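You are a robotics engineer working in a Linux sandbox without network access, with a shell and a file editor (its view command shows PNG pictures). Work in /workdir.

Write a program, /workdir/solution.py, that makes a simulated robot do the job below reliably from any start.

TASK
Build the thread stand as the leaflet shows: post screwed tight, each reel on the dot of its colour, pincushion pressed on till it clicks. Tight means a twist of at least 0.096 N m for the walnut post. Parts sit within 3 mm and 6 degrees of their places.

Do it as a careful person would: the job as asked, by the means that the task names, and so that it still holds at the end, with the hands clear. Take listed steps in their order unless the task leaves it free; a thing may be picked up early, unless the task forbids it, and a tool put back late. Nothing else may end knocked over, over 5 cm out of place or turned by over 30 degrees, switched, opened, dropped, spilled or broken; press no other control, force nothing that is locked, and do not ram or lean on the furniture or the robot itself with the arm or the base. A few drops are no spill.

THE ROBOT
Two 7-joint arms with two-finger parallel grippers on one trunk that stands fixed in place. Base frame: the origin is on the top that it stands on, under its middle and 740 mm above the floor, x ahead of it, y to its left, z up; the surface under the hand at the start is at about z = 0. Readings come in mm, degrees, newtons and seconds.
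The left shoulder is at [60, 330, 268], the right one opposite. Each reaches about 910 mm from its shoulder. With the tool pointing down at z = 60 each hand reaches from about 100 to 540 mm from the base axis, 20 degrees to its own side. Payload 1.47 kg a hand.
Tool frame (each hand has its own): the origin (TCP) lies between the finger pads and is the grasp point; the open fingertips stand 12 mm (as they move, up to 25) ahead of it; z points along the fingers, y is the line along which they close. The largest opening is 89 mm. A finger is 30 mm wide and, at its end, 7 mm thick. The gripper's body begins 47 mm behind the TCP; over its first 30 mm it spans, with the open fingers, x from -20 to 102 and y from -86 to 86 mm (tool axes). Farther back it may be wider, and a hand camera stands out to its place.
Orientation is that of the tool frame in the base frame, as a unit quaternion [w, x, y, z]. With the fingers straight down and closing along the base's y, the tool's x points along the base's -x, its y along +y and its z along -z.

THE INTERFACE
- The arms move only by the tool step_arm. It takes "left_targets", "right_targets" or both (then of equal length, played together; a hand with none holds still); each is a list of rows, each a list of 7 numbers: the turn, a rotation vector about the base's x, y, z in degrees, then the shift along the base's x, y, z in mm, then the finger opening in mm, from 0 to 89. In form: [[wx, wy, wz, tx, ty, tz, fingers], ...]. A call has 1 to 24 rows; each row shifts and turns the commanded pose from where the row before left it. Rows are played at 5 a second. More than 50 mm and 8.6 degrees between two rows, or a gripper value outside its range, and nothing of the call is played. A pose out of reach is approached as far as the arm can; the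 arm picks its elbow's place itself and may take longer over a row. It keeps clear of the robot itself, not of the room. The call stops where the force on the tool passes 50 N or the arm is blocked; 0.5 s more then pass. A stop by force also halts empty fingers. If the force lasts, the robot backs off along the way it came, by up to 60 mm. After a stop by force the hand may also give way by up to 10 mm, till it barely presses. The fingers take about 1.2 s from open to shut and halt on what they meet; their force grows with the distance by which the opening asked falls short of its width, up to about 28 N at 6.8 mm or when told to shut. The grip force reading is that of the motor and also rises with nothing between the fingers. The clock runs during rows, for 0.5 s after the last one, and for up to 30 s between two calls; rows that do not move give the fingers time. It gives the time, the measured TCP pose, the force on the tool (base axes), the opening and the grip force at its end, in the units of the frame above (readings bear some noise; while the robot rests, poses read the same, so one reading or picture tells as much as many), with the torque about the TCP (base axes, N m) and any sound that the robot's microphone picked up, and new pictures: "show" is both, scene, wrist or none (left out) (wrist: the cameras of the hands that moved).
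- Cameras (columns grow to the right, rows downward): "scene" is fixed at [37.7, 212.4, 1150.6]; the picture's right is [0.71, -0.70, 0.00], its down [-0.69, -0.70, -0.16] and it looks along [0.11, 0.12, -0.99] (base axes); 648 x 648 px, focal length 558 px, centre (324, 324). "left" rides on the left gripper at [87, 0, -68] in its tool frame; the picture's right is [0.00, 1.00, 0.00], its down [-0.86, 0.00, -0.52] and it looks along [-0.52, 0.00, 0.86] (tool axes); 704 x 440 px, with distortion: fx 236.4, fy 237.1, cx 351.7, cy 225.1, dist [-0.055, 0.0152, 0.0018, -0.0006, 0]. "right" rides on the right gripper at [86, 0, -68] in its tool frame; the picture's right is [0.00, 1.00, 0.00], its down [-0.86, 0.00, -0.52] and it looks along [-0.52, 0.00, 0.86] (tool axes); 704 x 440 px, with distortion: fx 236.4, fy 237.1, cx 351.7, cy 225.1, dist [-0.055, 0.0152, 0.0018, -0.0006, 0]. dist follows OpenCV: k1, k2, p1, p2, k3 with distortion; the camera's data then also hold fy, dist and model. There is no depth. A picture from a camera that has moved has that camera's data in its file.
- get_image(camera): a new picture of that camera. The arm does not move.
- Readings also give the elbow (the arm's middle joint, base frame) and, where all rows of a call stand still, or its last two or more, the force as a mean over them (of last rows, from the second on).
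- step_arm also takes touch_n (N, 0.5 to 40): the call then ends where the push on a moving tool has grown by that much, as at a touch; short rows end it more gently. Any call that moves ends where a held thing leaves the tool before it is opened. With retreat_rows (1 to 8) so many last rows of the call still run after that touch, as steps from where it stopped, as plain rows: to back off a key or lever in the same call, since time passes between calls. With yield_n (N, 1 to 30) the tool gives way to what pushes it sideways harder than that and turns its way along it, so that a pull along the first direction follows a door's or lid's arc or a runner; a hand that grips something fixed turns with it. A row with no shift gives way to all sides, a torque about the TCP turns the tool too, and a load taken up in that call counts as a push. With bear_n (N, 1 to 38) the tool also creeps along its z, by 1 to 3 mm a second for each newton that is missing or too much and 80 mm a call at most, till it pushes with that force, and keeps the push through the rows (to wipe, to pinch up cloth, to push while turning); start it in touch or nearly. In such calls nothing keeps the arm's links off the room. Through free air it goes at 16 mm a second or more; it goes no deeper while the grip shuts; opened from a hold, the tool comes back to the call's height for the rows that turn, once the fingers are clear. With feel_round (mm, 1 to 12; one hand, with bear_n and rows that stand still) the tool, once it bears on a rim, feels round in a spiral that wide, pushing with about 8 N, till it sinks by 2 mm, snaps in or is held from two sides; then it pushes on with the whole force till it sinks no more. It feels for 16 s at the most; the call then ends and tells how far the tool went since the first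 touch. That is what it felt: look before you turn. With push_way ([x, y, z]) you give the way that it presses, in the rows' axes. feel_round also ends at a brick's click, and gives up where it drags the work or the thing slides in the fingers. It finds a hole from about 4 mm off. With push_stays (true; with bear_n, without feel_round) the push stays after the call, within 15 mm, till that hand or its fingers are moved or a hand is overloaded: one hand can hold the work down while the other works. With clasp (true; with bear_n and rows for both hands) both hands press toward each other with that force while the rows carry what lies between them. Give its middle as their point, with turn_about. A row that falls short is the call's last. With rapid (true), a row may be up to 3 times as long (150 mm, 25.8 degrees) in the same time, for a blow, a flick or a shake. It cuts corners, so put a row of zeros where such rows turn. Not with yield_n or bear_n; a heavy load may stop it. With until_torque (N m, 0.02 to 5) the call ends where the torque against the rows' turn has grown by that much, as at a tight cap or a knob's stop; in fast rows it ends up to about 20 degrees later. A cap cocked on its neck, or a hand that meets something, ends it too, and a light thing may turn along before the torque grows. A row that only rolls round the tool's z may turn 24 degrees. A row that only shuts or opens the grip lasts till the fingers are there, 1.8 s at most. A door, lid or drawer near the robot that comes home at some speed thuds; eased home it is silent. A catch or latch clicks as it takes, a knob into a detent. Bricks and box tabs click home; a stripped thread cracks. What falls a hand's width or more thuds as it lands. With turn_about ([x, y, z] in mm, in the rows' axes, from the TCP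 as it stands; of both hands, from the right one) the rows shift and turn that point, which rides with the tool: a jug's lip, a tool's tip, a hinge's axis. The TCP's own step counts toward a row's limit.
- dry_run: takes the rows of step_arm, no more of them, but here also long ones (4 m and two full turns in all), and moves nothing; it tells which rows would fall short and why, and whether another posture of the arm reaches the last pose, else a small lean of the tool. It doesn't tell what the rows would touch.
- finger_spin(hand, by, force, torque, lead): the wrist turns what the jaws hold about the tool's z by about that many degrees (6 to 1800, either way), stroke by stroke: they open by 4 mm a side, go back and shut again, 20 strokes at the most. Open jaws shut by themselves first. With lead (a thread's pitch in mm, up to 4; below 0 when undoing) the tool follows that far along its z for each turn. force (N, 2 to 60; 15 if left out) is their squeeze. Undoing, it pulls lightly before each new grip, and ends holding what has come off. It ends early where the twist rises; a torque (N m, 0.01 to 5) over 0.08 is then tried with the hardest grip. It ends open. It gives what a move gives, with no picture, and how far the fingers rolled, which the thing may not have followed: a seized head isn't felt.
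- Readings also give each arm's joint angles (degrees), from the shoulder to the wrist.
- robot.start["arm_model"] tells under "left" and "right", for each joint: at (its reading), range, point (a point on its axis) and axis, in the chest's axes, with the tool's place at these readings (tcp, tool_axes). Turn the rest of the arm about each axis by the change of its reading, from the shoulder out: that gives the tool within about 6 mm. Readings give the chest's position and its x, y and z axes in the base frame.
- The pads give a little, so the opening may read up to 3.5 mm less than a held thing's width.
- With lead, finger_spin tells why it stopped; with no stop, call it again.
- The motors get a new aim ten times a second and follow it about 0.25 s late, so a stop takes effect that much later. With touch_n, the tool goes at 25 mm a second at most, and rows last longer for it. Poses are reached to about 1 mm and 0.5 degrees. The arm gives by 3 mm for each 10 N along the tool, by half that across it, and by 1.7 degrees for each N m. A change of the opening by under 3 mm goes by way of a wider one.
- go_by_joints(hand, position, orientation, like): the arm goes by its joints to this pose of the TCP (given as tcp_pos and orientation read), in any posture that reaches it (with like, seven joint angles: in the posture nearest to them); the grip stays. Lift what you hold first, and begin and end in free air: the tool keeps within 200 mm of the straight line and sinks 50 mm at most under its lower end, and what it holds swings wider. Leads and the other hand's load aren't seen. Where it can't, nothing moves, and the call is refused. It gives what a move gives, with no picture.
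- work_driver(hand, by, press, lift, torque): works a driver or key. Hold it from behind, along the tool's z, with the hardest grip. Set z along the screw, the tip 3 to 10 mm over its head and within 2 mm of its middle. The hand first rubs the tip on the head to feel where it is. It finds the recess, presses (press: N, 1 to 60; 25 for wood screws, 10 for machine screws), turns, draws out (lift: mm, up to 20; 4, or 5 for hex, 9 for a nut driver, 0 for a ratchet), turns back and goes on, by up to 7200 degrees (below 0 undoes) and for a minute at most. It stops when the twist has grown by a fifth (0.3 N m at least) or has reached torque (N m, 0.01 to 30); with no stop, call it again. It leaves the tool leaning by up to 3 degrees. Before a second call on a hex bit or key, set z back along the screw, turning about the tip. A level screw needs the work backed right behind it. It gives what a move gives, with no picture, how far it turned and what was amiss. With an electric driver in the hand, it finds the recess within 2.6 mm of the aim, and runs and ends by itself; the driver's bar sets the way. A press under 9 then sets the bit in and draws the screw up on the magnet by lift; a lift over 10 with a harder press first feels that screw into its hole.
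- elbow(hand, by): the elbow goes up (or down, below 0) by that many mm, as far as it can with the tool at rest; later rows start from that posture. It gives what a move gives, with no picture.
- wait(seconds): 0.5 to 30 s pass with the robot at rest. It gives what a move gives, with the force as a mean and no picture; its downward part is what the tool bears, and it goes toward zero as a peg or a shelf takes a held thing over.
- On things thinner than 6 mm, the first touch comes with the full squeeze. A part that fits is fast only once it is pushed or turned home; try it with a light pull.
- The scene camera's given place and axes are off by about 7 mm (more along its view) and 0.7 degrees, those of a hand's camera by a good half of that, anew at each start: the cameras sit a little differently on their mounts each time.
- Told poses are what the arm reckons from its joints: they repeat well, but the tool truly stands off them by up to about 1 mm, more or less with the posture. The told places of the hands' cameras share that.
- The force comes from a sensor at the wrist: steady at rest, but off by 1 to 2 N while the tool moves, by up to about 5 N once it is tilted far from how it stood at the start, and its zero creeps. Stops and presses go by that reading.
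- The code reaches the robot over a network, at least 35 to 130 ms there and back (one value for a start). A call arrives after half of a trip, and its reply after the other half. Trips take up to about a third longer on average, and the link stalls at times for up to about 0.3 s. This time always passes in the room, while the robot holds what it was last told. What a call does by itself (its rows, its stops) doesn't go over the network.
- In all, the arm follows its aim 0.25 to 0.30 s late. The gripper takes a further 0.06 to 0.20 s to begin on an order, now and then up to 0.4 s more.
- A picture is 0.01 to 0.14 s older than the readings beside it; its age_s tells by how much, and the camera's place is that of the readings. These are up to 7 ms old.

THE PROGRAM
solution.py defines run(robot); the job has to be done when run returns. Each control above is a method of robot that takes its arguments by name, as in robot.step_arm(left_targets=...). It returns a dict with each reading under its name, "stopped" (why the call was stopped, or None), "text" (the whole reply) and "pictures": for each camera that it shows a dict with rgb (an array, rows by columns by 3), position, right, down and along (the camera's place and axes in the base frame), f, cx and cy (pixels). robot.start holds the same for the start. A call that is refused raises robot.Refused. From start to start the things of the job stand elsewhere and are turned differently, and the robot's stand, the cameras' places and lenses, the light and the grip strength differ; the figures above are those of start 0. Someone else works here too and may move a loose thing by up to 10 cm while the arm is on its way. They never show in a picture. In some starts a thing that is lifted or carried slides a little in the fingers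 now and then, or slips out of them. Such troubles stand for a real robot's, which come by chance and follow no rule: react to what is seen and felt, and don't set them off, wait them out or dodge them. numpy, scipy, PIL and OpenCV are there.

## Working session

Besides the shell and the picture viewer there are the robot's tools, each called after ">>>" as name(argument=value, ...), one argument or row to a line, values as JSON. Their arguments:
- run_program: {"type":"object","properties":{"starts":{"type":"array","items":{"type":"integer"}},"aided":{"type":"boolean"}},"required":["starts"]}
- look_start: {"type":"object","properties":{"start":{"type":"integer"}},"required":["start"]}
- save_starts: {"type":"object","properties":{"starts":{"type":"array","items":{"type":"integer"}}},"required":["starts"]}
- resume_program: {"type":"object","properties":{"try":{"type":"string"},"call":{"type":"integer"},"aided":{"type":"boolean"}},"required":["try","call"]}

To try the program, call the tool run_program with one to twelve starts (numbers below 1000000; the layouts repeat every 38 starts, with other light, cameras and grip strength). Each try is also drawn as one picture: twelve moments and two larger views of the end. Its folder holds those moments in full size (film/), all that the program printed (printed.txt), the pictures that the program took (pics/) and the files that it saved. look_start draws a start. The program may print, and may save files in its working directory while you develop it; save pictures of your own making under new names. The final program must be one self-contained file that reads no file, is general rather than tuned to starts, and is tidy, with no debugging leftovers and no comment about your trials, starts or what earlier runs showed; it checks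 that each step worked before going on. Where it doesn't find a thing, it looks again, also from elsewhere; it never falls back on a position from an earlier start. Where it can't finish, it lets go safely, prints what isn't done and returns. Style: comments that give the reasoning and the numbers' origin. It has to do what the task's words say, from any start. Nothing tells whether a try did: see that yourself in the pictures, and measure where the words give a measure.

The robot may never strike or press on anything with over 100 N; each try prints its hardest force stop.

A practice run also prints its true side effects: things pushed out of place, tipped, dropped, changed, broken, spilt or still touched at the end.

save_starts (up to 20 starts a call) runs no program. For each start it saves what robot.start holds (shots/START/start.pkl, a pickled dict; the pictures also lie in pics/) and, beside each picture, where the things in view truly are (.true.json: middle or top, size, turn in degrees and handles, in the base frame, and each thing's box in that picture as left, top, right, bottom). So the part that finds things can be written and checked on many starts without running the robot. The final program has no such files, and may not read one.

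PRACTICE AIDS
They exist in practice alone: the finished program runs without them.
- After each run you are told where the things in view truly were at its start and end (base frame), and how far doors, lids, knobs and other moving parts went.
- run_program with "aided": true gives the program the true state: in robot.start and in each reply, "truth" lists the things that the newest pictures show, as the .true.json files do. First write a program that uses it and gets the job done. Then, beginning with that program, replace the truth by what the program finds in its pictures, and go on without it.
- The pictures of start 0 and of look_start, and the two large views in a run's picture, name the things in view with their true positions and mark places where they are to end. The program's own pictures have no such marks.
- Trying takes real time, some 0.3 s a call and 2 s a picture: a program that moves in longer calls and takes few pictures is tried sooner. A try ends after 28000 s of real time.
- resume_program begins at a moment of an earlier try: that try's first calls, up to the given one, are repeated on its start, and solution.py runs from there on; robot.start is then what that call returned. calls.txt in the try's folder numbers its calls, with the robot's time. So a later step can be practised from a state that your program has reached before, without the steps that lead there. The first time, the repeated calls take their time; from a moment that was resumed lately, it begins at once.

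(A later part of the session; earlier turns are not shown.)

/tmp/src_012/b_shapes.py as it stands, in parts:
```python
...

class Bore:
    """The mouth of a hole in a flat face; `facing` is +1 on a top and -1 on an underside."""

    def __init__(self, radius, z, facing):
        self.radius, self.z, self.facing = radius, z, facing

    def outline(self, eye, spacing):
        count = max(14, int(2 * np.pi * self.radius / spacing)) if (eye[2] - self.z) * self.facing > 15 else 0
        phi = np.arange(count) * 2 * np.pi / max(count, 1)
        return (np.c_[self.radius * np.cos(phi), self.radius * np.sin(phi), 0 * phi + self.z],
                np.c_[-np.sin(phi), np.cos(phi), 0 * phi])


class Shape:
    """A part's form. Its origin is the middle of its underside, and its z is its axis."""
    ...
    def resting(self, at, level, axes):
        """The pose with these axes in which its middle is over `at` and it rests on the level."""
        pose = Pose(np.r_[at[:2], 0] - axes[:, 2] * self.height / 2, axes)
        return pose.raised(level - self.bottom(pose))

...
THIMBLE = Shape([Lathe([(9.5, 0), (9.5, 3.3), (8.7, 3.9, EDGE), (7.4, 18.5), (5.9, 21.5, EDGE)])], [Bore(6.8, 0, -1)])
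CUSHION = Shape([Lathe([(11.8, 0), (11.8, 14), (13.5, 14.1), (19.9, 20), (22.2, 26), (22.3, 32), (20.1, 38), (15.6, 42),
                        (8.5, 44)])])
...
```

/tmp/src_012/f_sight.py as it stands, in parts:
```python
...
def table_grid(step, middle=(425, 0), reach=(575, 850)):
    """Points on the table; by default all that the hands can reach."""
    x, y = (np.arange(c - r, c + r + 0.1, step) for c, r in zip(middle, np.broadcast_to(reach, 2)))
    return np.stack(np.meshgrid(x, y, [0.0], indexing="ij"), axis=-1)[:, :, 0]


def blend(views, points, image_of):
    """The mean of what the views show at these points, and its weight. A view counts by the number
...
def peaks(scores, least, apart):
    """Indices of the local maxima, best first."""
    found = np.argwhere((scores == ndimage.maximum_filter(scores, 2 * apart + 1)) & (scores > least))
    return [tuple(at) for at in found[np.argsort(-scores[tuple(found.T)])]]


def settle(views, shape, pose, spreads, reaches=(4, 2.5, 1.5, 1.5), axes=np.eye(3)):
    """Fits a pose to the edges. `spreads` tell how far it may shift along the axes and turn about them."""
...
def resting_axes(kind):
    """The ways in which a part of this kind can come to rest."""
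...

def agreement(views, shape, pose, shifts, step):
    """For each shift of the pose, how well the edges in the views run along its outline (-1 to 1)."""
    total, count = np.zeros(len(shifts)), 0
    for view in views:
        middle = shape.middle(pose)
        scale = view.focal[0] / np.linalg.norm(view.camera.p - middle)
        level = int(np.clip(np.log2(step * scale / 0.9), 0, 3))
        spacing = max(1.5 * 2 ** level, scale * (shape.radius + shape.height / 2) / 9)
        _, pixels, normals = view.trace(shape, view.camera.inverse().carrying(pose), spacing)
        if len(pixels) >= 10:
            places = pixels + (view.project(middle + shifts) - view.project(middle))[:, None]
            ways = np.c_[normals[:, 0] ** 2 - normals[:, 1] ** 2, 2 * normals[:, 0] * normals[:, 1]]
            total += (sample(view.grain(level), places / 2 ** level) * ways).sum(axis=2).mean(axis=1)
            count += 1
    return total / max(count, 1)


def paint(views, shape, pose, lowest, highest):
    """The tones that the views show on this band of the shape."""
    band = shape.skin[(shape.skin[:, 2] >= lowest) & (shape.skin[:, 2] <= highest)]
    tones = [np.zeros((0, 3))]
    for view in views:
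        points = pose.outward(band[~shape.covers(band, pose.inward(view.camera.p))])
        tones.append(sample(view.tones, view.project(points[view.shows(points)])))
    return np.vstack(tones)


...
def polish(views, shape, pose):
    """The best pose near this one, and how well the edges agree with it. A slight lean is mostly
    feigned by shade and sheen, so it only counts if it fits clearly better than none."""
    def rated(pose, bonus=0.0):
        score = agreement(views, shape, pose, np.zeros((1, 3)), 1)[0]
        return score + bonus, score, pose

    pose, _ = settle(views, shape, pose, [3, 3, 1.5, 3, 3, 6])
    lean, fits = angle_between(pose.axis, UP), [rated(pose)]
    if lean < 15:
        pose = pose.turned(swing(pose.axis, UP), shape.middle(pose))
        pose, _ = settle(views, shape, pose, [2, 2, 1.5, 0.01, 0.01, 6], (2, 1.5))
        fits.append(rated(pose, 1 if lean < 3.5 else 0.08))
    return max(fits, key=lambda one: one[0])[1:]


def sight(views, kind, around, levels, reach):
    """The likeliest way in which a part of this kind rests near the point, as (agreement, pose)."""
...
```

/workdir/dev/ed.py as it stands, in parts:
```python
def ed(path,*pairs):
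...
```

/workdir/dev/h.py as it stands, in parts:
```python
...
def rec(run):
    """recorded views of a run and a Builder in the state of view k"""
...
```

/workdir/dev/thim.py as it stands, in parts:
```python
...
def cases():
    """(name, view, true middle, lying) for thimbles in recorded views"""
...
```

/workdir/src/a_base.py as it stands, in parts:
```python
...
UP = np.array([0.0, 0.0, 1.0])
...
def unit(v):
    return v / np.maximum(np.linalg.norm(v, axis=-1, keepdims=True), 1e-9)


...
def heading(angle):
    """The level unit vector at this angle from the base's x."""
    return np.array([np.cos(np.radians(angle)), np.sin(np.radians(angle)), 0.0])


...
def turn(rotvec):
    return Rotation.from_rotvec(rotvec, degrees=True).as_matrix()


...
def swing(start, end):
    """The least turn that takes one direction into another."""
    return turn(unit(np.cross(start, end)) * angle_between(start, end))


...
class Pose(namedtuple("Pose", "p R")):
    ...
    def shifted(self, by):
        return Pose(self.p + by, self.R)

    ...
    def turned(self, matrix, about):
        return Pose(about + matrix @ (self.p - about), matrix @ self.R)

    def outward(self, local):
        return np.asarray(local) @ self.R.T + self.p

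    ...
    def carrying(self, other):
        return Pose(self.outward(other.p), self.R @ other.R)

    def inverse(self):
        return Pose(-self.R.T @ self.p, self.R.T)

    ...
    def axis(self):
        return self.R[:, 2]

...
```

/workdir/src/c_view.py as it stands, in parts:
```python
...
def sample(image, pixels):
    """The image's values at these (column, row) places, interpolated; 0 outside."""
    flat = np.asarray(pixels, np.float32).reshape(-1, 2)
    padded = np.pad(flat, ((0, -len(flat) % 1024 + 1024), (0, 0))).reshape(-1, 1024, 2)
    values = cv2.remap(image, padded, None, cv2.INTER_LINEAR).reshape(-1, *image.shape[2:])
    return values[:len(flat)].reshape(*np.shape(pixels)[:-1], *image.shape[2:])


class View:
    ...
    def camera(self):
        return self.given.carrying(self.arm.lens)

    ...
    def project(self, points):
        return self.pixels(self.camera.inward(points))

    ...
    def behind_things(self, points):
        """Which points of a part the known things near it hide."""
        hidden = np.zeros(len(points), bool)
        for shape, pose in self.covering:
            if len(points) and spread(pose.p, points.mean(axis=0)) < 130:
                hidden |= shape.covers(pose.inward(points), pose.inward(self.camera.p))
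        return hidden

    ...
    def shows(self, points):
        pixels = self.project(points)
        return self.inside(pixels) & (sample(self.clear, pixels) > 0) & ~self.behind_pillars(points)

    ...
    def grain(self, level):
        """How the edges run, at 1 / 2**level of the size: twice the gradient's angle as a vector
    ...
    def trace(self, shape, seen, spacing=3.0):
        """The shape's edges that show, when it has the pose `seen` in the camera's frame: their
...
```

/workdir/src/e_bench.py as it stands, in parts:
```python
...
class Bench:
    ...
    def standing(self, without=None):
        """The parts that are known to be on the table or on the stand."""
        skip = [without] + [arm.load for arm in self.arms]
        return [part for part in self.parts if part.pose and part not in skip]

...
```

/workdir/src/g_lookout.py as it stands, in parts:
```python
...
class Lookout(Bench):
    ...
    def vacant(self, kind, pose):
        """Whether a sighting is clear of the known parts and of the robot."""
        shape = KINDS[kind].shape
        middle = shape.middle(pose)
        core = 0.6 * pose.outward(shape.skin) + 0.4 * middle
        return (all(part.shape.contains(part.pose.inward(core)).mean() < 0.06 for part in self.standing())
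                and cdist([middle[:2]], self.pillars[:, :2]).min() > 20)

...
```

```bash
cd /workdir; cat src/h_job.py
```

```text
# ---------------------------------------------------------------- the job

ATTEMPTS = 12
EASY = 2.6          # a transfer that costs more is better split in two, by way of the table
TIGHT = 0.15        # N m: the task asks for 0.096, and the wrist's reading is good to about 0.02
PITCH = 1.25        # mm, of the stud's M8 thread
PEG_ROOM = 150.0    # how far a peg must be from an arm's axis for a hand to get at it
MOST_DRAG = 42.0    # nothing is to end 50 mm out of place


class Builder(Lookout):
    """Takes the steps of the leaflet."""

    def go(self, arm, goal):
        """Travels to the pose, if need be from the plain posture."""
        if not self.travel(arm, goal):
            self.rise(arm, arm.bearing(goal.p))
            if not self.travel(arm, goal):
                self.snags.append(goal)
                raise Setback(f"the {arm.side} arm finds no way")

    def creep(self, arm, goal, errand):
        """Goes the last stretch slowly, and no farther than to a light touch."""
        if not arm.line(goal, step=5, touch_n=5):
            note("touch", arm.pose.p - goal.p, arm.force, arm.stopped)  #DEV
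            self.snags.append(goal)
            raise Setback(f"the hand was stopped on its way to the {errand}")

    def tester(self, arm):
        """A test for poses that asks the robot itself, but not twice about nearly the same pose."""
        verdicts = []

        def reached(tool):
            for other, verdict in verdicts:
                if np.abs(other.R - tool.R).max() < (0.02 if verdict else 0.15) and np.abs(other.p - tool.p).max() < 8:
                    return verdict
            if len(verdicts) < 50:
                verdicts.append((tool, self.reaches(arm, tool)))
                note("reach", verdicts[-1][1], desc(arm, tool))  #DEV
                return verdicts[-1][1]
            return False
        return reached

    def first_reached(self, arm, choices):
        return next(filter(self.tester(arm), (tool for _, tool in choices)), None)

    def handiest(self, offers, point):
        """The arm and the pose, out of each arm's ranked choices, that is best and within reach."""
        for arm, choices in sorted([offer for offer in offers if offer[1]],
                                   key=lambda offer: offer[1][0][0] + self.parked(offer[0])):
            self.use(arm, point)
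            tool = self.first_reached(arm, choices)
            if tool:
                return arm, tool
        raise Setback("neither hand gets at the stand")

    def choose(self, part):
        """The arm and the pick for a part, and whether it can go straight to its seat from there."""
        @functools.cache
        def transfers(arm, direct):
            if direct:
                return self.transfers(arm, part, lambda grasp: self.mountings(arm, part, grasp))
            spots = self.spots(part)
            return self.transfers(arm, part, lambda grasp: self.settings(arm, part, grasp, spots))

        for direct, most in ((True, np.inf if part.staged else EASY), (False, np.inf), (True, np.inf)):
            offers = [(arm, [one for one in transfers(arm, direct) if one[0] < most]) for arm in self.arms]
            for arm, options in sorted([offer for offer in offers if offer[1]],
                                       key=lambda offer: offer[1][0][0] + 0.4 * self.parked(offer[0])):
                self.use(arm, part.middle)
                arm.opening = part.opening
                reached = self.tester(arm)
                pick = next((pick for _, pick, put in options if reached(put) and reached(pick)), None)
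                note("plan", part.name, arm.side, direct, part.room, options[0][0], pick and desc(arm, pick))  #DEV
                if pick:
                    return arm, pick, direct
        return None

    def plan(self, part):
        for part.room in (FINGER_ROOM, *CORNERED_ROOMS):
            choice = self.choose(part)
            if choice:
                return choice
        # It may not lie as it seemed from afar.
        self.mistakes.append((part.kind, part.middle))
        part.lose(part.middle)
        raise Setback(f"neither hand can take the {part.name}")

    def grip(self, arm, part):
        arm.set_fingers(0)
        width = arm.width
        note("grip", part.name, width, arm.force)  #DEV
        if not -5 < width - part.form.width < (part.room - 2 if part.cornered else 5):
            arm.set_fingers(part.opening)
            raise Setback(f"the fingers closed to {width:.0f} mm on the {part.name}")

    def take(self, arm, part, pick):
        """Looks at the part from afar and from close above, grips it and lifts it."""
        self.go(arm, hover(pick))
        views = []
        for last in (False, True):
            before = part.middle
            views.append(self.look(arm))
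            self.examine(views, part)
            aim = pick.shifted(part.middle - before)
            change, pick = min(((np.linalg.norm(tool.p - aim.p) + np.linalg.norm(rotvec(tool.R @ aim.R.T)), tool)
                                for _, tool in part.grasps()), key=lambda one: one[0], default=(np.inf, None))
            if not last:
                self.mind_neighbours(views[0], part)
            if change > 15 or self.hindrance(arm, pick, part.opening, self.things(part)) == np.inf:
                raise Setback(f"the {part.name} does not lie as it seemed")
            if last:
                self.creep(arm, pick, part.name)
            elif not arm.line(self.clear_of(pick, part), step=20):
                self.snags.append(pick)
                raise Setback(f"the hand was stopped above the {part.name}")
        self.grip(arm, part)
        grasp = part.held_by(arm.pose)
        part.handled = True
        # The pads bring the part to the middle between them.
        arm.load, arm.grasp = part, grasp.shifted([0, -grasp.outward(np.mean(part.form.hold) * UP)[1], 0])
        # No part weighs 1 N, so a pull of several means that it is fast or caught.
        if not arm.line(pick.raised(10), step=5, touch_n=7) and arm.width > 3:
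            note("pull", arm.pose.p - pick.p, arm.force, arm.stopped)  #DEV
            part.fast = True
            arm.line(pick, step=5, touch_n=7)
            self.let_go(arm)
            raise Setback(f"the {part.name} does not come up")
        if arm.width < 3 or not arm.line(pick.raised(40), step=10):
            raise Setback(f"the {part.name} did not come up with the hand")

    @staticmethod
    def clear_of(tool, part):
        """The pose raised till the open fingertips are well above the part."""
        top = part.pose.outward(part.shape.skin)[:, 2].max()
        return tool.raised(max(0, top + 8 - tool.outward(fingertip(part.opening) * UP)[2]))

    def let_go(self, arm):
        part = arm.load
        part.pose = arm.pose.carrying(arm.grasp)
        arm.load = None
        arm.set_fingers(part.opening)
        self.back_off(arm, part)

    def back_off(self, arm, part):
        """Goes straight up till the fingers are clear of the part, and on to where it is in full view."""
        clear, aloof = self.clear_of(arm.told, part), hover(arm.told)
        arm.play(between(arm.told, clear, 12) + between(clear, aloof.raised(max(0, clear.p[2] - aloof.p[2])), 25))

    def set_down(self, arm):
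        """Stands the held part on a free spot of the table."""
        part = arm.load
        part.pose = arm.pose.carrying(arm.grasp)
        put = self.first_reached(arm, self.settings(arm, part, arm.grasp, self.spots(part)))
        if put is None:
            self.rise(arm)
            raise Setback(f"there is no place to set the {part.name} down")
        note("set down", part.name, desc(arm, put), put.p)  #DEV
        self.go(arm, put.raised(30 + part.form.slack))
        seen = self.measure_grasp(self.look(arm))
        held = put.carrying(arm.grasp)
        if seen and part.form.steady / 2 < angle_between(held.axis, UP) < 30:
            upright = put.turned(swing(held.axis, UP), held.p)
            put = upright if self.hindrance(arm, upright, part.opening, self.things(part)) < np.inf else put
        put = put.raised(max(-part.shape.bottom(put.carrying(arm.grasp)), -hand_bottom(put, part.opening)))
        if seen:
            arm.line(put.raised(12), step=10)
        arm.line(put.raised(-5), step=1.5, touch_n=2.5)
        note("set", arm.pose.p - put.p, arm.force, arm.stopped[:40])  #DEV
        self.let_go(arm)
        axes = swing(part.pose.axis, UP) @ part.pose.R if part.lean < 30 else part.pose.R
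        part.pose, part.staged = part.shape.resting(part.middle, 0, axes), True

    def mount(self, arm):
        """Carries the held part over its pin, sees how both stand, and puts it on."""
        part = arm.load
        top = max(other.pose.p[2] + other.shape.height for other in self.parts if other.fitted)
        for _ in range(3):
            put = self.first_reached(arm, self.mountings(arm, part, arm.grasp))
            if put is None:
                raise Setback(f"the {part.name} is not held so that it can be put on")
            note("mount", part.name, desc(arm, put))  #DEV
            early = put.carrying(arm.grasp).p[2] - part.seat.p[2]
            put = put.raised(-early)
            self.go(arm, put.raised(max(top + 20 - part.seat.p[2], part.pin + 35 + part.form.slack)))
            for height in (part.pin + 10, part.pin + 3):
                put = self.aim(arm, put)
                if put is None or self.hindrance(arm, put.raised(early), part.opening, self.things(part)) == np.inf:
                    break
                arm.told = arm.pose
                arm.line(put.raised(max(arm.pose.p[2] - put.p[2], height)), step=10)
                self.creep(arm, put.raised(height), part.base.name)
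            else:
                return self.slide_on(arm, put, early)
        raise Setback(f"the {part.name} does not keep its place in the fingers")

    def aim(self, arm, put):
        """Sees the part and its pin in one picture, in which the camera's errors nearly cancel, and
        gives the mounting nearest to the planned one; None if things have changed too much for that."""
        part, view = arm.load, self.look(arm)
        if not self.measure_grasp(view):
            raise Setback(f"the {part.name} is not seen in the hand")
        self.measure_stand([view], part)
        _, new = min(part.mountings(arm.grasp), key=lambda one: one[0] + np.abs(one[1].R - put.R).max(), default=(0, None))
        return new if new and spread(new.p, put.p) < 15 else None

    def slide_on(self, arm, put, early):
        """Lowers the part on its pin, feeling for the hole if it meets the pin's top, and lets go."""
        part = arm.load
        arm.told, arm.clicked = arm.pose, False
        note("aim", arm.pose.p - put.p, rotvec(arm.pose.R @ put.R.T))  #DEV

        def sinks_to(height):
            level = put.raised(arm.told.p[2] - put.p[2])
            arm.play([level] + between(level, put.raised(early if early > 1 else -3), 2), touch_n=4)
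            note("slide", part.name, arm.pose.p - put.p, arm.force, arm.width, arm.stopped[:40])  #DEV
            return arm.pose.p[2] - put.p[2] < max(height, early + 2) or arm.width < 3 or arm.clicked

        # A first stop may be a mere graze. Once a part is well on its pin, it finds its own way
        # down, better than when it is held.
        if not any(sinks_to(max(part.pin - 12, 3)) for _ in range(2)):
            arm.play([arm.told] * 3, bear_n=8, feel_round=4, push_way=[0, 0, -1])
            note("feel", arm.pose.p - put.p, arm.force, tail(arm))  #DEV
            arm.told = arm.pose
            put = put.shifted((arm.pose.p - put.p) * [1, 1, 0])
            if not sinks_to(part.pin - 3):
                raise Setback(f"the {part.name} does not find its pin")
        if part is self.cushion and arm.width > 3:
            self.press(arm)
        part.fast = arm.clicked
        self.let_go(arm)
        self.check_seat([self.look(arm)], part)

    def press(self, arm):
        """Presses no harder than it takes, since the arm also pushes sideways as it gives. Between
        pushes the fingers open, so that a pincushion that is cocked can right itself."""
        for force in (10, 16, 24, 32):
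            if arm.clicked:
                return
            if force > 10:
                arm.set_fingers(self.cushion.opening)
                arm.set_fingers(0)
            arm.play([arm.told] * 8, bear_n=force, push_way=[0, 0, -1])
            arm.told = arm.pose
            note("press", force, arm.pose.p, arm.force, tail(arm))  #DEV

    def screw_post(self):
        """Takes the post's head from straight above and spins it till the twist is reached."""
        post, things = self.post, self.things(self.post)
        height = (post.form.pinch + fingertip(post.form.width) - post.form.depth) * UP
        point = post.seat.outward(height)

        def choices(arm):
            """The fingers sweep round as they spin, and the wrist needs room to roll both ways."""
            azimuths = arm.bearing(point) + np.arange(-90, 91, 30)
            costs = [abs(azimuth - arm.bearing(point)) / 90
                     + sum(self.hindrance(arm, tool_pose(point, azimuth + roll), post.opening, things) for roll in (-60, 0, 60))
                     for azimuth in azimuths]
            return [(costs[k], tool_pose(point, azimuths[k])) for k in np.argsort(costs)]

        arm, grip = self.handiest([(arm, choices(arm)) for arm in self.arms], point)
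        arm.opening = post.opening
        self.go(arm, grip.raised(60))
        self.check_seat([self.look(arm)], post)
        grip = Pose(post.seat.outward(height), grip.R)
        arm.told = arm.pose
        arm.line(grip.raised(60))
        self.creep(arm, grip, "post")
        for _ in range(3):
            arm.call("finger_spin", by=900, force=20, torque=TIGHT, lead=PITCH)
            note("spin", arm.pose.p - grip.p, tail(arm))  #DEV
            tight = "torque asked" in arm.stopped
            if tight:
                break
        arm.set_fingers(post.opening)
        self.back_off(arm, post)
        if not tight:
            # It has not taken the thread, and is to be put on anew.
            post.pose = post.seat.raised(5)
            raise Setback("the post does not get tight")
        post.place, post.pin = BOSS_TOP * UP, STUD_TOP - BOSS_TOP
        self.check_seat([self.look(arm)], post)

    def make_room(self):
        """No hand gets at a peg that is close by an arm's column. The foot is then drawn away by its stud."""
        foot = self.foot

        def room(shift):
            return min(arm.radius(foot.pose.outward(peg) + shift) for arm in self.arms for peg in PEGS.values())

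        if room(0) > PEG_ROOM - 15:
            return
        others, rest = cKDTree(np.vstack([self.things(foot), self.clutter])[:, :2]), self.foot_found - foot.pose.p
        shifts = [rest + length * heading(angle) for angle in range(0, 360, 10) for length in (0, MOST_DRAG - 10, MOST_DRAG)]
        shift = max(shifts, key=lambda shift: room(shift) - 9 * max(0, FOOT.radius + 8 - others.query((foot.pose.p + shift)[:2])[0]))
        pegs = FOOT.skin[(FOOT.skin[:, 2] > BOSS_TOP) & (np.hypot(*FOOT.skin[:, :2].T) > PEG_CIRCLE / 2)]
        things = np.vstack([self.things(foot), foot.pose.outward(pegs)])
        arm, pick = self.handiest([(arm, self.ranked(arm, foot, foot.grasps(), things)) for arm in self.arms], foot.pose.p)
        note("drag", arm.side, desc(arm, pick), shift, room(shift))  #DEV
        arm.opening, before = foot.opening, foot.pose
        self.go(arm, pick.raised(70))
        self.measure_stand([self.look(arm)], self.post)
        pick = pick.shifted(foot.pose.p - before.p)
        arm.line(pick.raised(70))
        self.creep(arm, pick, "stud")
        self.grip(arm, foot)
        # Under the drag the arm lags by some millimetres, which a second pull makes up.
        any(arm.line(pick.shifted(shift), step=3) for _ in range(2))
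        note("dragged", arm.pose.p - pick.p, arm.force, arm.stopped)  #DEV
        foot.pose = foot.pose.shifted((arm.pose.p - pick.p) * [1, 1, 0])
        arm.set_fingers(foot.opening)
        arm.line(arm.told.raised(70), step=12)
        self.measure_stand([self.look(arm)], self.post)
        if spread(foot.pose.p, before.p + shift) > 10:
            raise Setback("the foot did not come along")

    def add(self, part):
        """One step of the leaflet. A part that no hand can take straight to its seat goes by way of the table."""
        if part.pose is None:
            self.find(part)
        for _ in range(4):
            if part.seated:
                break
            arm, pick, direct = self.plan(part)
            self.take(arm, part, pick)
            if direct:
                self.mount(arm)
            else:
                self.set_down(arm)
        if not part.seated:
            raise Setback(f"the {part.name} is not in its seat yet")
        if part is self.post:
            self.screw_post()
        part.pose = Pose(part.seat.p, swing(part.pose.axis, UP) @ part.pose.R)
        part.fitted = True

    def recover(self):
        """After a setback the hands go up, and a part that is still in the fingers is set down."""
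        for arm in self.arms:
            if arm.load:
                # Fingers from which a part has slipped need a moment to shut.
                arm.play([arm.told] * 4)
                if arm.width < 3:
                    arm.load.lose(arm.pose.p)
                    arm.load = None
            if not self.parked(arm):
                arm.line(arm.told.raised(np.clip(200 - arm.told.p[2], 0, 70)), step=10)
            if arm.load:
                self.set_down(arm)

    def insist(self, step, *arguments):
        """Tries a step till it works."""
        for attempt in range(ATTEMPTS):
            try:
                if attempt:
                    self.recover()
                return step(*arguments)
            except Setback as setback:
                print(f"{setback}; trying again")
                note("SETBACK", setback)  #DEV
        raise Impasse(f"a step failed {ATTEMPTS} times")

    def build(self):
        offsets = itertools.cycle(SURVEY_OFFSETS)
        self.insist(lambda: self.get_bearings(next(offsets) - SURVEY_OFFSETS[0]))
        self.insist(self.make_room)
        for part in self.parts[1:]:
            self.insist(self.add, part)

    def leave(self):
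        """Empties the hands without letting anything fall, and takes them clear."""
        for arm in self.arms:
            with contextlib.suppress(Setback):
                if arm.load:
                    self.recover()
            with contextlib.suppress(Setback):
                if arm.load:
                    arm.line(arm.told.raised(-arm.told.p[2]), step=4, touch_n=3)
                    self.let_go(arm)
                self.park(arm)


def run(robot):
    builder = Builder(robot)
    try:
        builder.build()
    except Impasse as impasse:
        print(f"Giving up: {impasse}.")
        note("IMPASSE", impasse)  #DEV
    builder.leave()
    undone = [part.name for part in builder.parts if not part.fitted]
    print(f"Not put on: {', '.join(undone)}." if undone else "The thread stand is built.")
```

```bash
cd /workdir; cat dev/thim2.py; echo ------; cat dev/thim.py; echo ------; cat dev/h.py; echo ------; cat dev/wrap.py; echo; ls dev runs
```

```text
from thim import *
import h
from collections import defaultdict
def mirror_points():
    lathe=THIMBLE.solids[0]; r,z=np.r_[0,lathe.r,0],np.r_[0,lathe.z,lathe.z[-1]]
    P,N,A=[],[],[]
    for r0,r1,z0,z1 in zip(r,r[1:],z,z[1:]):
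        L=np.hypot(r1-r0,z1-z0); n=max(1,round(L/3))
        for s in (np.arange(n)+.5)/n:
            rr=r0+s*(r1-r0); m=int(2*np.pi*rr/2.5)+3
            for a in np.arange(m)*360/m:
                P.append(rr*heading(a)+(z0+s*(z1-z0))*UP); N.append(((z1-z0)*heading(a)-(r1-r0)*UP)/L); A.append(2*np.pi*rr/m*L/n)
    return np.array(P),np.array(N),np.array(A)
MP,MN,MA=mirror_points()
def gleam(view,pose,shifts):
    pts,nrm=pose.outward(MP),MN@pose.R.T; middle=THIMBLE.middle(pose)
    sight=unit(middle-view.camera.p); facing=-(nrm@sight)
    steel=((sight+2*facing[:,None]*nrm)[:,2]*2+OFF[0]).clip(0,1)
    ring=middle+17*np.array([heading(a) for a in range(0,360,12)])@swing(UP,sight).T
    w=(MA*facing)[facing>0]; w=np.r_[w/w.sum(),np.full(len(ring),RW/len(ring))]; w/=w.sum()
    pts=np.vstack([pts[facing>0],ring]); steel=np.r_[steel[facing>0],np.zeros(len(ring))]
    px=view.project(pts)+(view.project(middle+shifts)-view.project(middle))[:,None]
    blue=sample(view.remember('blue',lambda:np.ascontiguousarray(view.tones[...,2])),px)
    blue=np.maximum(blue,np.median(blue[:,-len(ring):],axis=1,keepdims=True)-CL[0])
    steel=steel-w@steel; blue=blue-(blue@w)[:,None]
    return blue@(w*steel)/np.sqrt((w@steel**2+1e-3)*(blue**2@w+0.04**2))
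RW=0.7; OFF=[.7]; CL=[0.03]
old=h.agreement
W=[0.5]
def new(views,shape,pose,shifts,step):
    e=old(views,shape,pose,shifts,step)
    if shape is not THIMBLE or not W[0]: return e
    return (1-W[0])*e+W[0]*np.mean([gleam(v,pose,shifts) for v in views],axis=0)
h.agreement=new
if __name__=='__main__':
    random.seed(2); R=defaultdict(list); F=defaultdict(list)
    for run,k,v,c,q,B in cases():
        lying=c[2]<10 or 15<c[2]<18; d=np.linalg.norm(c-v.camera.p)
        if c[2]>60 or (not lying and random.random()<.85): continue
        v.covering=[(p.shape,p.pose) for p in B.standing() if p.kind!='thimble']
        if v.behind_things(c[None]+np.zeros((2,3))).any(): continue
        lev=0 if c[2]<14 else 8
        for W[0] in (0,.5,.65):
            sc,p=sight([v],'thimble',c*[1,1,0]+[5,-4,0],[lev],18)
            R[lying,d<300,W[0]].append((sc,99 if p is None else np.linalg.norm(THIMBLE.middle(p)-c),p is not None and (abs(p.axis[2])<.5)==lying and p.axis[2]>-.5))
        if random.random()<.3:
            grid=table_grid(6); t=blend([v],grid+15*UP,lambda v:v.texture)[0][...,1]*(cKDTree(B.top).query(grid)[0]<4)*(np.linalg.norm(grid-v.camera.p,axis=-1)<600)
            T=np.array([q['centre'] for q in v.rec['truth'] if any(n in q['name'] for n in('reel','thimble','post','cushion'))])
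            S=[grid[i] for i in peaks(t,.3,4) if np.linalg.norm((T-grid[i])[:,:2],axis=1).min()>50]
            for s in random.sample(S,min(5,len(S))):
                for W[0] in (0,.5,.65):
                    sc,p=sight([v],'thimble',s,[0],27); F[W[0]].append(sc if p and B.vacant('thimble',p) else 0)
    for k,r in sorted(R.items()):
        r=np.array(r,float); print('lying,near,w',*k,len(r),'score',np.percentile(r[:,0],[0,10,50]),'err',np.percentile(r[:,1],[50,90,100]),'right',r[:,2].mean().round(2))
    for k,f in F.items(): print('false',k,len(f),np.percentile(f,[50,90,97,100]))
------
from h import *
import random
def cases():
    """(name, view, true middle, lying) for thimbles in recorded views"""
    for run in sorted(os.path.basename(os.path.dirname(f)) for f in glob.glob('/workdir/runs/01[023]*/rec.pkl')):
        B,at,D=rec(run)
        for k,r in enumerate(D['views']):
            T=[q for q in r['truth'] or [] if 'thimble' in q['name']]
            if not T: continue
            v=None
            for q in T:
                c=np.array(q['centre'],float)
                if np.linalg.norm(c-r['p'])<35 or np.linalg.norm(c-r['pic']['position'])>560: continue
                v=v or at(k)
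                if v.shows(c[None]+np.array([[0,0,0],[12,0,0],[-12,0,0],[0,12,0],[0,-12,0]])).all(): yield run,k,v,c,q,B
if __name__=='__main__':
    random.seed(1); tiles=[]; seen=set()
    for run,k,v,c,q,B in cases():
        d=np.linalg.norm(c-v.camera.p); key=(run,d<300,c[2]>100)
        if key in seen or random.random()<.6: continue
        seen.add(key); P=THIMBLE.resting(c,c[2]-10.7,np.eye(3)); r=30*236/d
        a=crop(v,THIMBLE,P,r=r,size=100,draw=False); rgb=v.rgb; v.tones; v.rgb=np.dstack([(v.tones[...,2]*400+60).clip(0,255).astype(np.uint8)]*3); b=crop(v,THIMBLE,P,r=r,size=100,draw=False); v.rgb=rgb
        tiles.append(np.hstack([a,b]))
    print(len(tiles)); sheet(tiles[:56],7)
------
import sys,pickle,glob,types,os
sys.path.insert(0,'/workdir')
src=''.join(open(f).read() for f in sorted(glob.glob('/workdir/src/*.py')))
exec(compile(src,'src','exec'),globals())
from PIL import Image
np.set_printoptions(precision=2,suppress=True,linewidth=170)
def fake_arm(side):
    a=Arm.__new__(Arm); a.side=side; a.lens=Pose(np.zeros(3),np.eye(3)); a.shoulder=np.array([60,330 if side=='left' else -330,268.]); a.load=None; a.pillars=[Lathe([(64,0),(64,330)],(60,y)) for y in(330,-330)]+[Lathe([(52,0),(52,130)])]; return a
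def load(path):
    D=pickle.load(open(path,'rb')); arms={s:fake_arm(s) for s in('left','right')}; V=[]
    for v in D['views']:
        a=arms[v['side']]; a.pose=Pose(v['p'],v['R']); a.width=v['w']; w=View(v['pic'],a); w.tag=v['tag']; w.target=v.get('target'); V.append(w)
    return V,arms,D['things']
def crop(view,shape,pose,r=None,size=300,draw=True):
    seen=view.camera.inverse().carrying(pose); c=view.pixels(seen.outward([0,0,shape.height/2]))
    if r is None: r=1.25*max(shape.radius,shape.height/2)*236/seen.outward([0,0,shape.height/2])[2]+4
    k=size/(2*r); M=np.array([[k,0,size/2-k*c[0]],[0,k,size/2-k*c[1]]])
    im=cv2.warpAffine(view.rgb,M,(size,size),flags=cv2.INTER_CUBIC)
    if draw:
        _,px,n=view.trace(shape,seen,2.0)
        for q in px@M[:,:2].T+M[:,2]: cv2.circle(im,(int(q[0]*16),int(q[1]*16)),16,(0,255,255),-1,cv2.LINE_AA,4)
    return im[::-1,::-1]
def sheet(tiles,n,path='/tmp/a.png'):
    h,w=tiles[0].shape[:2]; im=np.zeros((h*((len(tiles)+n-1)//n),w*n,3),np.uint8)
    for i,t in enumerate(tiles): im[(i//n)*h:(i//n+1)*h,(i%n)*w:(i%n+1)*w]=t
    Image.fromarray(im).save(path)
def truth_pose(t):
    return Pose(np.array([*t['centre'][:2],t['foot_top_z'][0]],float),turn([0,0,t['yaw']]))
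def load2(s):
    f=f'/workdir/runs/008_start{s}/data.pkl'; L=pickle.load(open('/tmp/lens2.pkl','rb')); V,arms,things=load(f)
    for side,a in arms.items(): a.lens=Pose(*L[f,side])
    return V,arms,things,Pose(*L[f])
S8=[2,4,11,12,14,15,18,22,25,32,36,3]
def _f(x):
    if isinstance(x, np.ndarray): return "[" + " ".join(f"{v:.1f}" for v in x.ravel()) + "]"
    if isinstance(x, (float, np.floating)): return f"{x:.2f}"
    if isinstance(x, dict): return " ".join(f"{k}={_f(v)}" for k, v in x.items())
    return str(x)
QUIET=[False]
def note(*a):
    if not QUIET[0]: print(*map(_f,a))
def desc(a,t): return f"r{a.radius(t.p):.0f} roll{wrap(t.azimuth-a.bearing(t.p)):.0f} t{t.tilt:.0f}"
def rec(run):
    """recorded views of a run and a Builder in the state of view k"""
    D=pickle.load(open(f'/workdir/runs/{run}/rec.pkl','rb')); s=int(run.split('start')[1])%38
    st=pickle.load(open(f'/workdir/shots/{s}/start.pkl','rb')); B=Builder(types.SimpleNamespace(start=st)); B.top,B.bare,B.boards,B.clutter=[q.astype(float) for q in D['chart']]
    for a,l in zip(B.arms,D['lens']): a.lens=Pose(*l)
    def at(k,state=True):
        v=D['views'][k]; a=B.arms[v['side']=='right']; a.pose=a.told=Pose(v['p'],v['R']); a.width=v['w']
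        if state:
            for b in B.arms: b.load=None
            for p,(q,f) in zip(B.parts,v['parts']): p.pose=q and Pose(*q); p.fitted=f
            if v['load']: a.load=B.parts[v['load']]; a.grasp=Pose(*v['grasp'])
        w=View(dict(v['pic'],rgb=cv2.imdecode(v['pic']['rgb'],-1)),a); w.rec=v; return w
    return B,at,D
def overlay(view,items,scale=1):
    im=cv2.resize(view.rgb,None,fx=scale,fy=scale,interpolation=cv2.INTER_CUBIC)
    for shape,pose in items:
        _,px,n=view.trace(shape,view.camera.inverse().carrying(pose),4.0)
        for q in (px+.5)*scale-.5: cv2.circle(im,(int(q[0]*16),int(q[1]*16)),14,(0,255,255),-1,cv2.LINE_AA,4)
    return im
------


# ---- development wrapper: log + recorded views
import pickle, time, traceback, re
_LOG = open("log.txt", "w", buffering=1); _REC = []; _ST = {"t": 0, "n": 0, "truth": {}}
def _f(x):
    if isinstance(x, np.ndarray): return "[" + " ".join(f"{v:.1f}" for v in x.ravel()) + "]"
    if isinstance(x, (float, np.floating)): return f"{x:.2f}"
    if isinstance(x, dict): return " ".join(f"{k}={_f(v)}" for k, v in x.items())
    return str(x).replace("\n", " | ")
def note(*a): print(f"{_ST['t']:.0f}s #{_ST['n']} v{len(_REC)-1}", *map(_f, a), file=_LOG)
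def desc(a, t): return f"r{a.radius(t.p):.0f} th{a.bearing(t.p):.0f} roll{wrap(t.azimuth-a.bearing(t.p)):.0f} t{t.tilt:.0f}"
def tail(arm): return ' | '.join(l for l in arm.reply['text'].split('\n') if not re.match('left_|right_|chest|t:',l))[:330]
def sounds(arm): return {k: v for k, v in arm.reply.items() if "sound" in k}
class _Robot:
    def __init__(self, robot): self._r = robot; self.start = robot.start; self.Refused = robot.Refused
    def __getattr__(self, name):
        def call(**k):
            _ST["n"] += 1
            r = getattr(self._r, name)(**k); _ST["t"] = r.get("t", _ST["t"]); _ST["last"] = r
            B = _ST.get("B")
            for a in B.arms if B and name not in ("dry_run", "get_image") else []:
                w = r[a.side + "_gripper_width"]
                if a.load and abs(w - a.width) > 1.2: note("WIDTH", a.load.name, a.width, w, np.array(r[a.side + "_tcp_pos"]), (r.get("stopped") or "")[:90])
            for l in r["text"].split("\n"):
                if "heard" in l: note("SOUND", l)
            if name == "dry_run" and "short" in r["text"]: note("dry", re.sub(r"(, \d+)+", "", r["text"])[:170])
            return r
        return call
_look = Lookout.look
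def _rec(self, arm):
    v = _look(self, arm); r = _ST["last"]; pic = dict(r["pictures"][arm.side])
    pic["rgb"] = cv2.imencode(".png", pic["rgb"])[1]
    _REC.append(dict(side=arm.side, pic=pic, p=arm.pose.p, R=arm.pose.R, w=arm.width, lens=tuple(arm.lens), truth=r.get("truth"), t=_ST["t"], n=_ST["n"],
                     load=arm.load and self.parts.index(arm.load), grasp=arm.grasp and tuple(arm.grasp), joints=arm.joints,
                     parts=[(p.pose and tuple(p.pose), p.fitted) for p in self.parts]))
    _ST["B"] = self
    return v
Lookout.look = _rec
_run = run
def run(robot):
    try: _run(_Robot(robot))
    except Exception: print(traceback.format_exc()[-700:]); note(traceback.format_exc())
    B = _ST.get("B"); note("END", B and [p.name for p in B.parts if not p.fitted], "cpu", time.process_time())
    pickle.dump(dict(views=_REC, chart=B and [q.astype(np.float32) for q in (B.top, B.bare, B.boards, B.clutter)], lens=B and [tuple(a.lens) for a in B.arms]), open("rec.pkl", "wb"))

dev:
_snip.py
collect.py
dims.py
drops.py
e1.py
e2.py
e3.py
e4.py
ed.py
fake.py
find.py
h.py
lay.py
mini.py
plan.py
run.sh
sum.py
t1.py
t10.py
t2.py
t3.py
t4.py
t5.py
t6.py
t7.py
t8.py
t9.py
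thim.py
thim2.py
thim3.py
wrap.py

runs:
003_start0
004_start0
005_start0
006_start0
007_start16
007_start28
007_start35
007_start5
008_start11
008_start12
008_start14
008_start15
008_start18
008_start2
008_start22
008_start25
008_start3
008_start32
008_start36
008_start4
009_start0
009_start14
009_start22
009_start6
010_start0
010_start14
010_start16
010_start22
010_start36
010_start6
011_start1
011_start11
011_start18
011_start2
011_start22
011_start25
011_start28
011_start33
011_start35
011_start4
011_start5
011_start6
012_start2
012_start22
012_start28
012_start35
012_start5
012_start6
013_start14
013_start16
013_start25
013_start28
013_start35
013_start4
```

```bash
cd /workdir/dev; cat ed.py; cat > /tmp/e.py <<'EOF'
from ed import ed
ed('b_shapes.py',
'''

class Bore:''',
'''
    def facets(self, spacing):
        """Middles, normals and areas of small patches that make up its sides and its top."""
        r, z, facets = np.r_[self.r, 0], np.r_[self.z, self.z[-1]], []
        for r0, z0, dr, dz in zip(r, z, np.diff(r), np.diff(z)):
            bands = int(np.ceil(np.hypot(dr, dz) / spacing))
            for share in (np.arange(bands) + 0.5) / bands:
                radius = r0 + share * dr
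                count = int(2 * np.pi * radius / spacing) + 3
                facets += [(radius * heading(a) + (z0 + share * dz) * UP, unit(dz * heading(a) - dr * UP),
                            2 * np.pi * radius / count * np.hypot(dr, dz) / bands) for a in np.arange(count) * 360 / count]
        return map(np.array, zip(*facets))


class Bore:''',
'''CUSHION = Shape(''',
'''MIRROR_POINTS, MIRROR_NORMALS, MIRROR_AREAS = THIMBLE.solids[0].facets(3)
CUSHION = Shape(''')

ed('f_sight.py',
('def agreement(', 'def paint('),
'''def gleam(view, pose, shifts):
    """For each shift of a thimble, how well the view's blueness goes with it (-1 to 1). It is a
    mirror: bluish where it shows the ceiling, and like the wood round it where it shows the table."""
    middle, normals = THIMBLE.middle(pose), MIRROR_NORMALS @ pose.R.T
    toward = unit(view.camera.p - middle)
    facing = normals @ toward
    ring = middle + 17 * np.array([heading(a) for a in range(0, 360, 12)]) @ swing(UP, toward).T
    points = np.vstack([pose.outward(MIRROR_POINTS), ring])
    steel = np.r_[(2 * (2 * facing * normals[:, 2] - toward[2]) + 0.6).clip(0, 1), np.zeros(len(ring))]
    areas = MIRROR_AREAS * facing.clip(0)
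    weights = np.r_[areas, np.full(len(ring), 0.7 * areas.sum() / len(ring))]
    shown = (weights > 0) & view.shows(points) & ~view.behind_things(points)
    steel, weights = steel[shown], weights[shown] / max(weights[shown].sum(), 1e-6)
    if not (steel == 0).any():
        return np.zeros(len(shifts))
    pixels = view.project(points[shown]) + (view.project(middle + shifts) - view.project(middle))[:, None]
    blue = sample(view.tones, pixels)[..., 2]
    # Shadows are yellower than the table, which says nothing about steel.
    blue = np.maximum(blue, np.median(blue[:, steel == 0], axis=1, keepdims=True) - 0.03)
    steel, blue = steel - weights @ steel, blue - (blue @ weights)[:, None]
    return blue @ (weights * steel) / np.sqrt((weights @ steel ** 2 + 1e-3) * (blue ** 2 @ weights + 0.04 ** 2))


def agreement(views, shape, pose, shifts, step):
    """For each shift of the pose, how well the edges in the views run along its outline (-1 to 1).
    A thimble's edges are faint, so its gleam counts as much."""
    total, count = np.zeros(len(shifts)), 0
    for view in views:
        middle = shape.middle(pose)
        scale = view.focal[0] / np.linalg.norm(view.camera.p - middle)
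        level = int(np.clip(np.log2(step * scale / 0.9), 0, 3))
        spacing = max(1.5 * 2 ** level, scale * (shape.radius + shape.height / 2) / 9)
        _, pixels, normals = view.trace(shape, view.camera.inverse().carrying(pose), spacing)
        if len(pixels) >= 10:
            places = pixels + (view.project(middle + shifts) - view.project(middle))[:, None]
            ways = np.c_[normals[:, 0] ** 2 - normals[:, 1] ** 2, 2 * normals[:, 0] * normals[:, 1]]
            edges = (sample(view.grain(level), places / 2 ** level) * ways).sum(axis=2).mean(axis=1)
            total += (edges + gleam(view, pose, shifts)) / 2 if shape is THIMBLE else edges
            count += 1
    return total / max(count, 1)


''',
'''    pose, _ = settle(views, shape, pose, [3, 3, 1.5, 3, 3, 6])
''',
'''    if shape is THIMBLE and abs(pose.axis[2]) < 0.5:
        # On its side it shows too few edges to be fitted to them.
        shifts = table_grid(0.8, (0, 0), 4).reshape(-1, 3)
        poses = [pose.turned(turn(yaw * UP), shape.middle(pose)) for yaw in range(-24, 25, 4)]
        scores = np.array([agreement(views, shape, one, shifts, 1) for one in poses])
        best, shift = np.unravel_index(scores.argmax(), scores.shape)
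        return scores.max(), poses[best].shifted(shifts[shift])
    pose, _ = settle(views, shape, pose, [3, 3, 1.5, 3, 3, 6])
''')
EOF
PYTHONPATH=. python /tmp/e.py
cat > thim4.py <<'EOF'
from thim import *
from collections import defaultdict
import time
random.seed(2); R=defaultdict(list); F=[]
t0=time.time()
for run,k,v,c,q,B in cases():
    lying=c[2]<10 or 15<c[2]<18; d=np.linalg.norm(c-v.camera.p)
    if (not lying and random.random()<.8): continue
    v.covering=[(p.shape,p.pose) for p in B.standing() if p.kind!='thimble']
    if v.behind_things(c[None]+np.zeros((2,3))).any(): continue
    if c[2]>60:
        if abs(c[2]-114)>1.5 or d>300: continue
        sc,p=polish([v],THIMBLE,THIMBLE.resting(c,103.5,np.eye(3)))
        R['seat',True].append((sc,np.linalg.norm(THIMBLE.middle(p)-c),p.axis[2]>.99,0)); continue
    lev=0 if c[2]<14 else 8
    sc,p=sight([v],'thimble',c*[1,1,0]+[5,-4,0],[lev],18)
    R['lying' if lying else 'up',d<300].append((sc,99 if p is None else np.linalg.norm(THIMBLE.middle(p)-c),p is not None and (abs(p.axis[2])<.5)==lying and p.axis[2]>-.5, p is not None and p.axis[2]<-.5))
    if random.random()<.3:
        grid=table_grid(6); t=blend([v],grid+15*UP,lambda v:v.texture)[0][...,1]*(cKDTree(B.top).query(grid)[0]<4)*(np.linalg.norm(grid-v.camera.p,axis=-1)<600)
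        T=np.array([q['centre'] for q in v.rec['truth'] if any(n in q['name'] for n in('reel','thimble','post','cushion'))])
        S=[grid[i] for i in peaks(t,.3,4) if np.linalg.norm((T-grid[i])[:,:2],axis=1).min()>50]
        for s in random.sample(S,min(5,len(S))):
            sc,p=sight([v],'thimble',s,[0],27); F.append(sc if p and B.vacant('thimble',p) else 0)
for k,r in sorted(R.items()):
    r=np.array(r,float); print('kind,near',*k,len(r),'score',np.percentile(r[:,0],[0,10,50]),'err',np.percentile(r[:,1],[50,90,100]),'right',r[:,2].mean().round(2),'inverted',r[:,3].mean().round(2))
print('false',len(F),np.percentile(F,[50,90,97,100]),time.time()-t0)
EOF
python thim4.py
```

```text
def ed(path,*pairs):
    p='/workdir/src/'+path; s=open(p).read()
    for old,new in zip(pairs[::2],pairs[1::2]):
        if isinstance(old,tuple):
            i=s.index(old[0]); j=s.index(old[1],i) if old[1] else len(s); s=s[:i]+new+s[j:]
        else:
            assert s.count(old)==1,(s.count(old),old); s=s.replace(old,new)
    open(p,'w').write(s)
kind,near lying False 27 score [0.35 0.41 0.54] err [3.19 7.86 9.64] right 1.0 inverted 0.0
kind,near lying True 4 score [0.53 0.55 0.61] err [2.82 3.75 3.9 ] right 1.0 inverted 0.0
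kind,near up False 146 score [0.   0.49 0.58] err [ 4.44 12.47 99.  ] right 0.49 inverted 0.0
kind,near up True 45 score [0.52 0.56 0.68] err [1.74 4.85 8.23] right 0.87 inverted 0.0
false 331 [0.   0.44 0.51 0.72] 111.56740260124207
```

```bash
cd /workdir/dev; cat > thim5.py <<'EOF'
from thim import *
from collections import defaultdict
import time
random.seed(2); R=defaultdict(list)
def best(v,c,lev,axs,fine):
    shifts=table_grid(3,(0,0),18).reshape(-1,3); G=[]
    for ax in axs:
        p=THIMBLE.resting(c*[1,1,0]+[5,-4,0],lev,ax); s=agreement([v],THIMBLE,p,shifts,3); G.append((s.max(),p.shifted(shifts[s.argmax()])))
    s0,p=max(G,key=lambda g:g[0]); s1,p1=polish([v],THIMBLE,p)
    sh=table_grid(.8,(0,0),4).reshape(-1,3); s=agreement([v],THIMBLE,p,sh,1)
    e=lambda p: np.linalg.norm((THIMBLE.middle(p)-c)[:2])
    return s0,s1,s.max(),e(p1),e(p.shifted(sh[s.argmax()]))
A=resting_axes('thimble')
for run,k,v,c,q,B in cases():
    lying=c[2]<10 or 15<c[2]<18; d=np.linalg.norm(c-v.camera.p)
    if (not lying and random.random()<(.9 if d>300 else .6)): continue
    v.covering=[(p.shape,p.pose) for p in B.standing() if p.kind!='thimble']
    if v.behind_things(c[None]+[0,0,10]+np.zeros((2,3))).any(): continue
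    if c[2]>60:
        if abs(c[2]-114)>1.5 or d>300: continue
        sc,p=polish([v],THIMBLE,THIMBLE.resting(c,103.5,np.eye(3)))
        R['seat',True].append((sc,np.linalg.norm(THIMBLE.middle(p)-c),p.axis[2]>.99,0)); continue
    lev=0 if c[2]<14 else 8
    R['lying' if lying else 'up',d<300].append((*best(v,c,lev,A[:1],0),*best(v,c,lev,A[1:-1],0),*best(v,c,lev,A[-1:],0)))
for k,r in sorted(R.items()):
    r=np.array(r,float); print(*k,len(r))
    if k[0]=='seat': print(np.percentile(r,[0,10,50,100],axis=0)); continue
    print(' median',np.median(r,axis=0))
    for n,d in (('lying-up settle',r[:,6]-r[:,1]),('lying-up grid',r[:,6]-r[:,2]),('lying-up best',r[:,6]-r[:,1:3].max(1)),('inv-up grid',r[:,12]-r[:,2]),('inv-lying',r[:,12]-r[:,6])): print('  ',n,np.percentile(d,[0,10,50,90,100]))
    print('   err up settle',np.percentile(r[:,3],[50,90,100]),'grid',np.percentile(r[:,4],[50,90,100]))
EOF
python thim5.py
```

```text
lying False 27
 median [ 0.39  0.38  0.41 11.19 11.16  0.51  0.54  0.53  3.12  3.12  0.18  0.18  0.19 13.19 13.93]
   lying-up settle [0.06 0.1  0.17 0.25 0.32]
   lying-up grid [0.06 0.09 0.13 0.22 0.29]
   lying-up best [0.06 0.09 0.13 0.22 0.29]
   inv-up grid [-0.3  -0.27 -0.21 -0.07  0.02]
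   inv-lying [-0.46 -0.41 -0.35 -0.25 -0.2 ]
   err up settle [11.19 15.95 28.93] grid [11.16 19.54 31.2 ]
lying True 4
 median [0.42 0.32 0.41 5.92 6.54 0.55 0.6  0.56 3.85 3.7  0.25 0.19 0.2  5.12 4.51]
   lying-up settle [0.23 0.23 0.25 0.3  0.33]
   lying-up grid [0.16 0.17 0.2  0.22 0.22]
   lying-up best [0.16 0.17 0.2  0.22 0.22]
   inv-up grid [-0.25 -0.24 -0.23 -0.17 -0.14]
   inv-lying [-0.47 -0.46 -0.42 -0.34 -0.32]
   err up settle [5.92 6.15 6.2 ] grid [6.54 7.99 8.41]
seat True 62
[[-0.22  0.62  1.    0.  ]
 [-0.07  1.22  1.    0.  ]
 [ 0.59  2.15  1.    0.  ]
 [ 0.72  4.97  1.    0.  ]]
up False 87
 median [0.54 0.57 0.57 1.56 1.56 0.5  0.53 0.52 4.95 5.4  0.21 0.21 0.21 2.76 2.47]
   lying-up settle [-0.23 -0.12 -0.02  0.12  0.21]
   lying-up grid [-0.22 -0.12 -0.04  0.09  0.21]
   lying-up best [-0.23 -0.13 -0.04  0.09  0.21]
   inv-up grid [-0.53 -0.43 -0.35 -0.25 -0.03]
   inv-lying [-0.5  -0.42 -0.32 -0.21 -0.15]
   err up settle [1.56 3.62 6.25] grid [1.56 3.68 6.68]
up True 66
 median [0.55 0.65 0.65 1.26 1.17 0.49 0.53 0.52 4.23 4.78 0.21 0.2  0.21 2.34 2.28]
   lying-up settle [-0.34 -0.25 -0.11 -0.02  0.14]
   lying-up grid [-0.33 -0.25 -0.11 -0.02  0.14]
   lying-up best [-0.34 -0.25 -0.11 -0.03  0.14]
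   inv-up grid [-0.54 -0.51 -0.45 -0.37 -0.29]
   inv-lying [-0.51 -0.4  -0.34 -0.23 -0.13]
   err up settle [1.26 4.05 8.89] grid [1.17 4.09 5.39]
```

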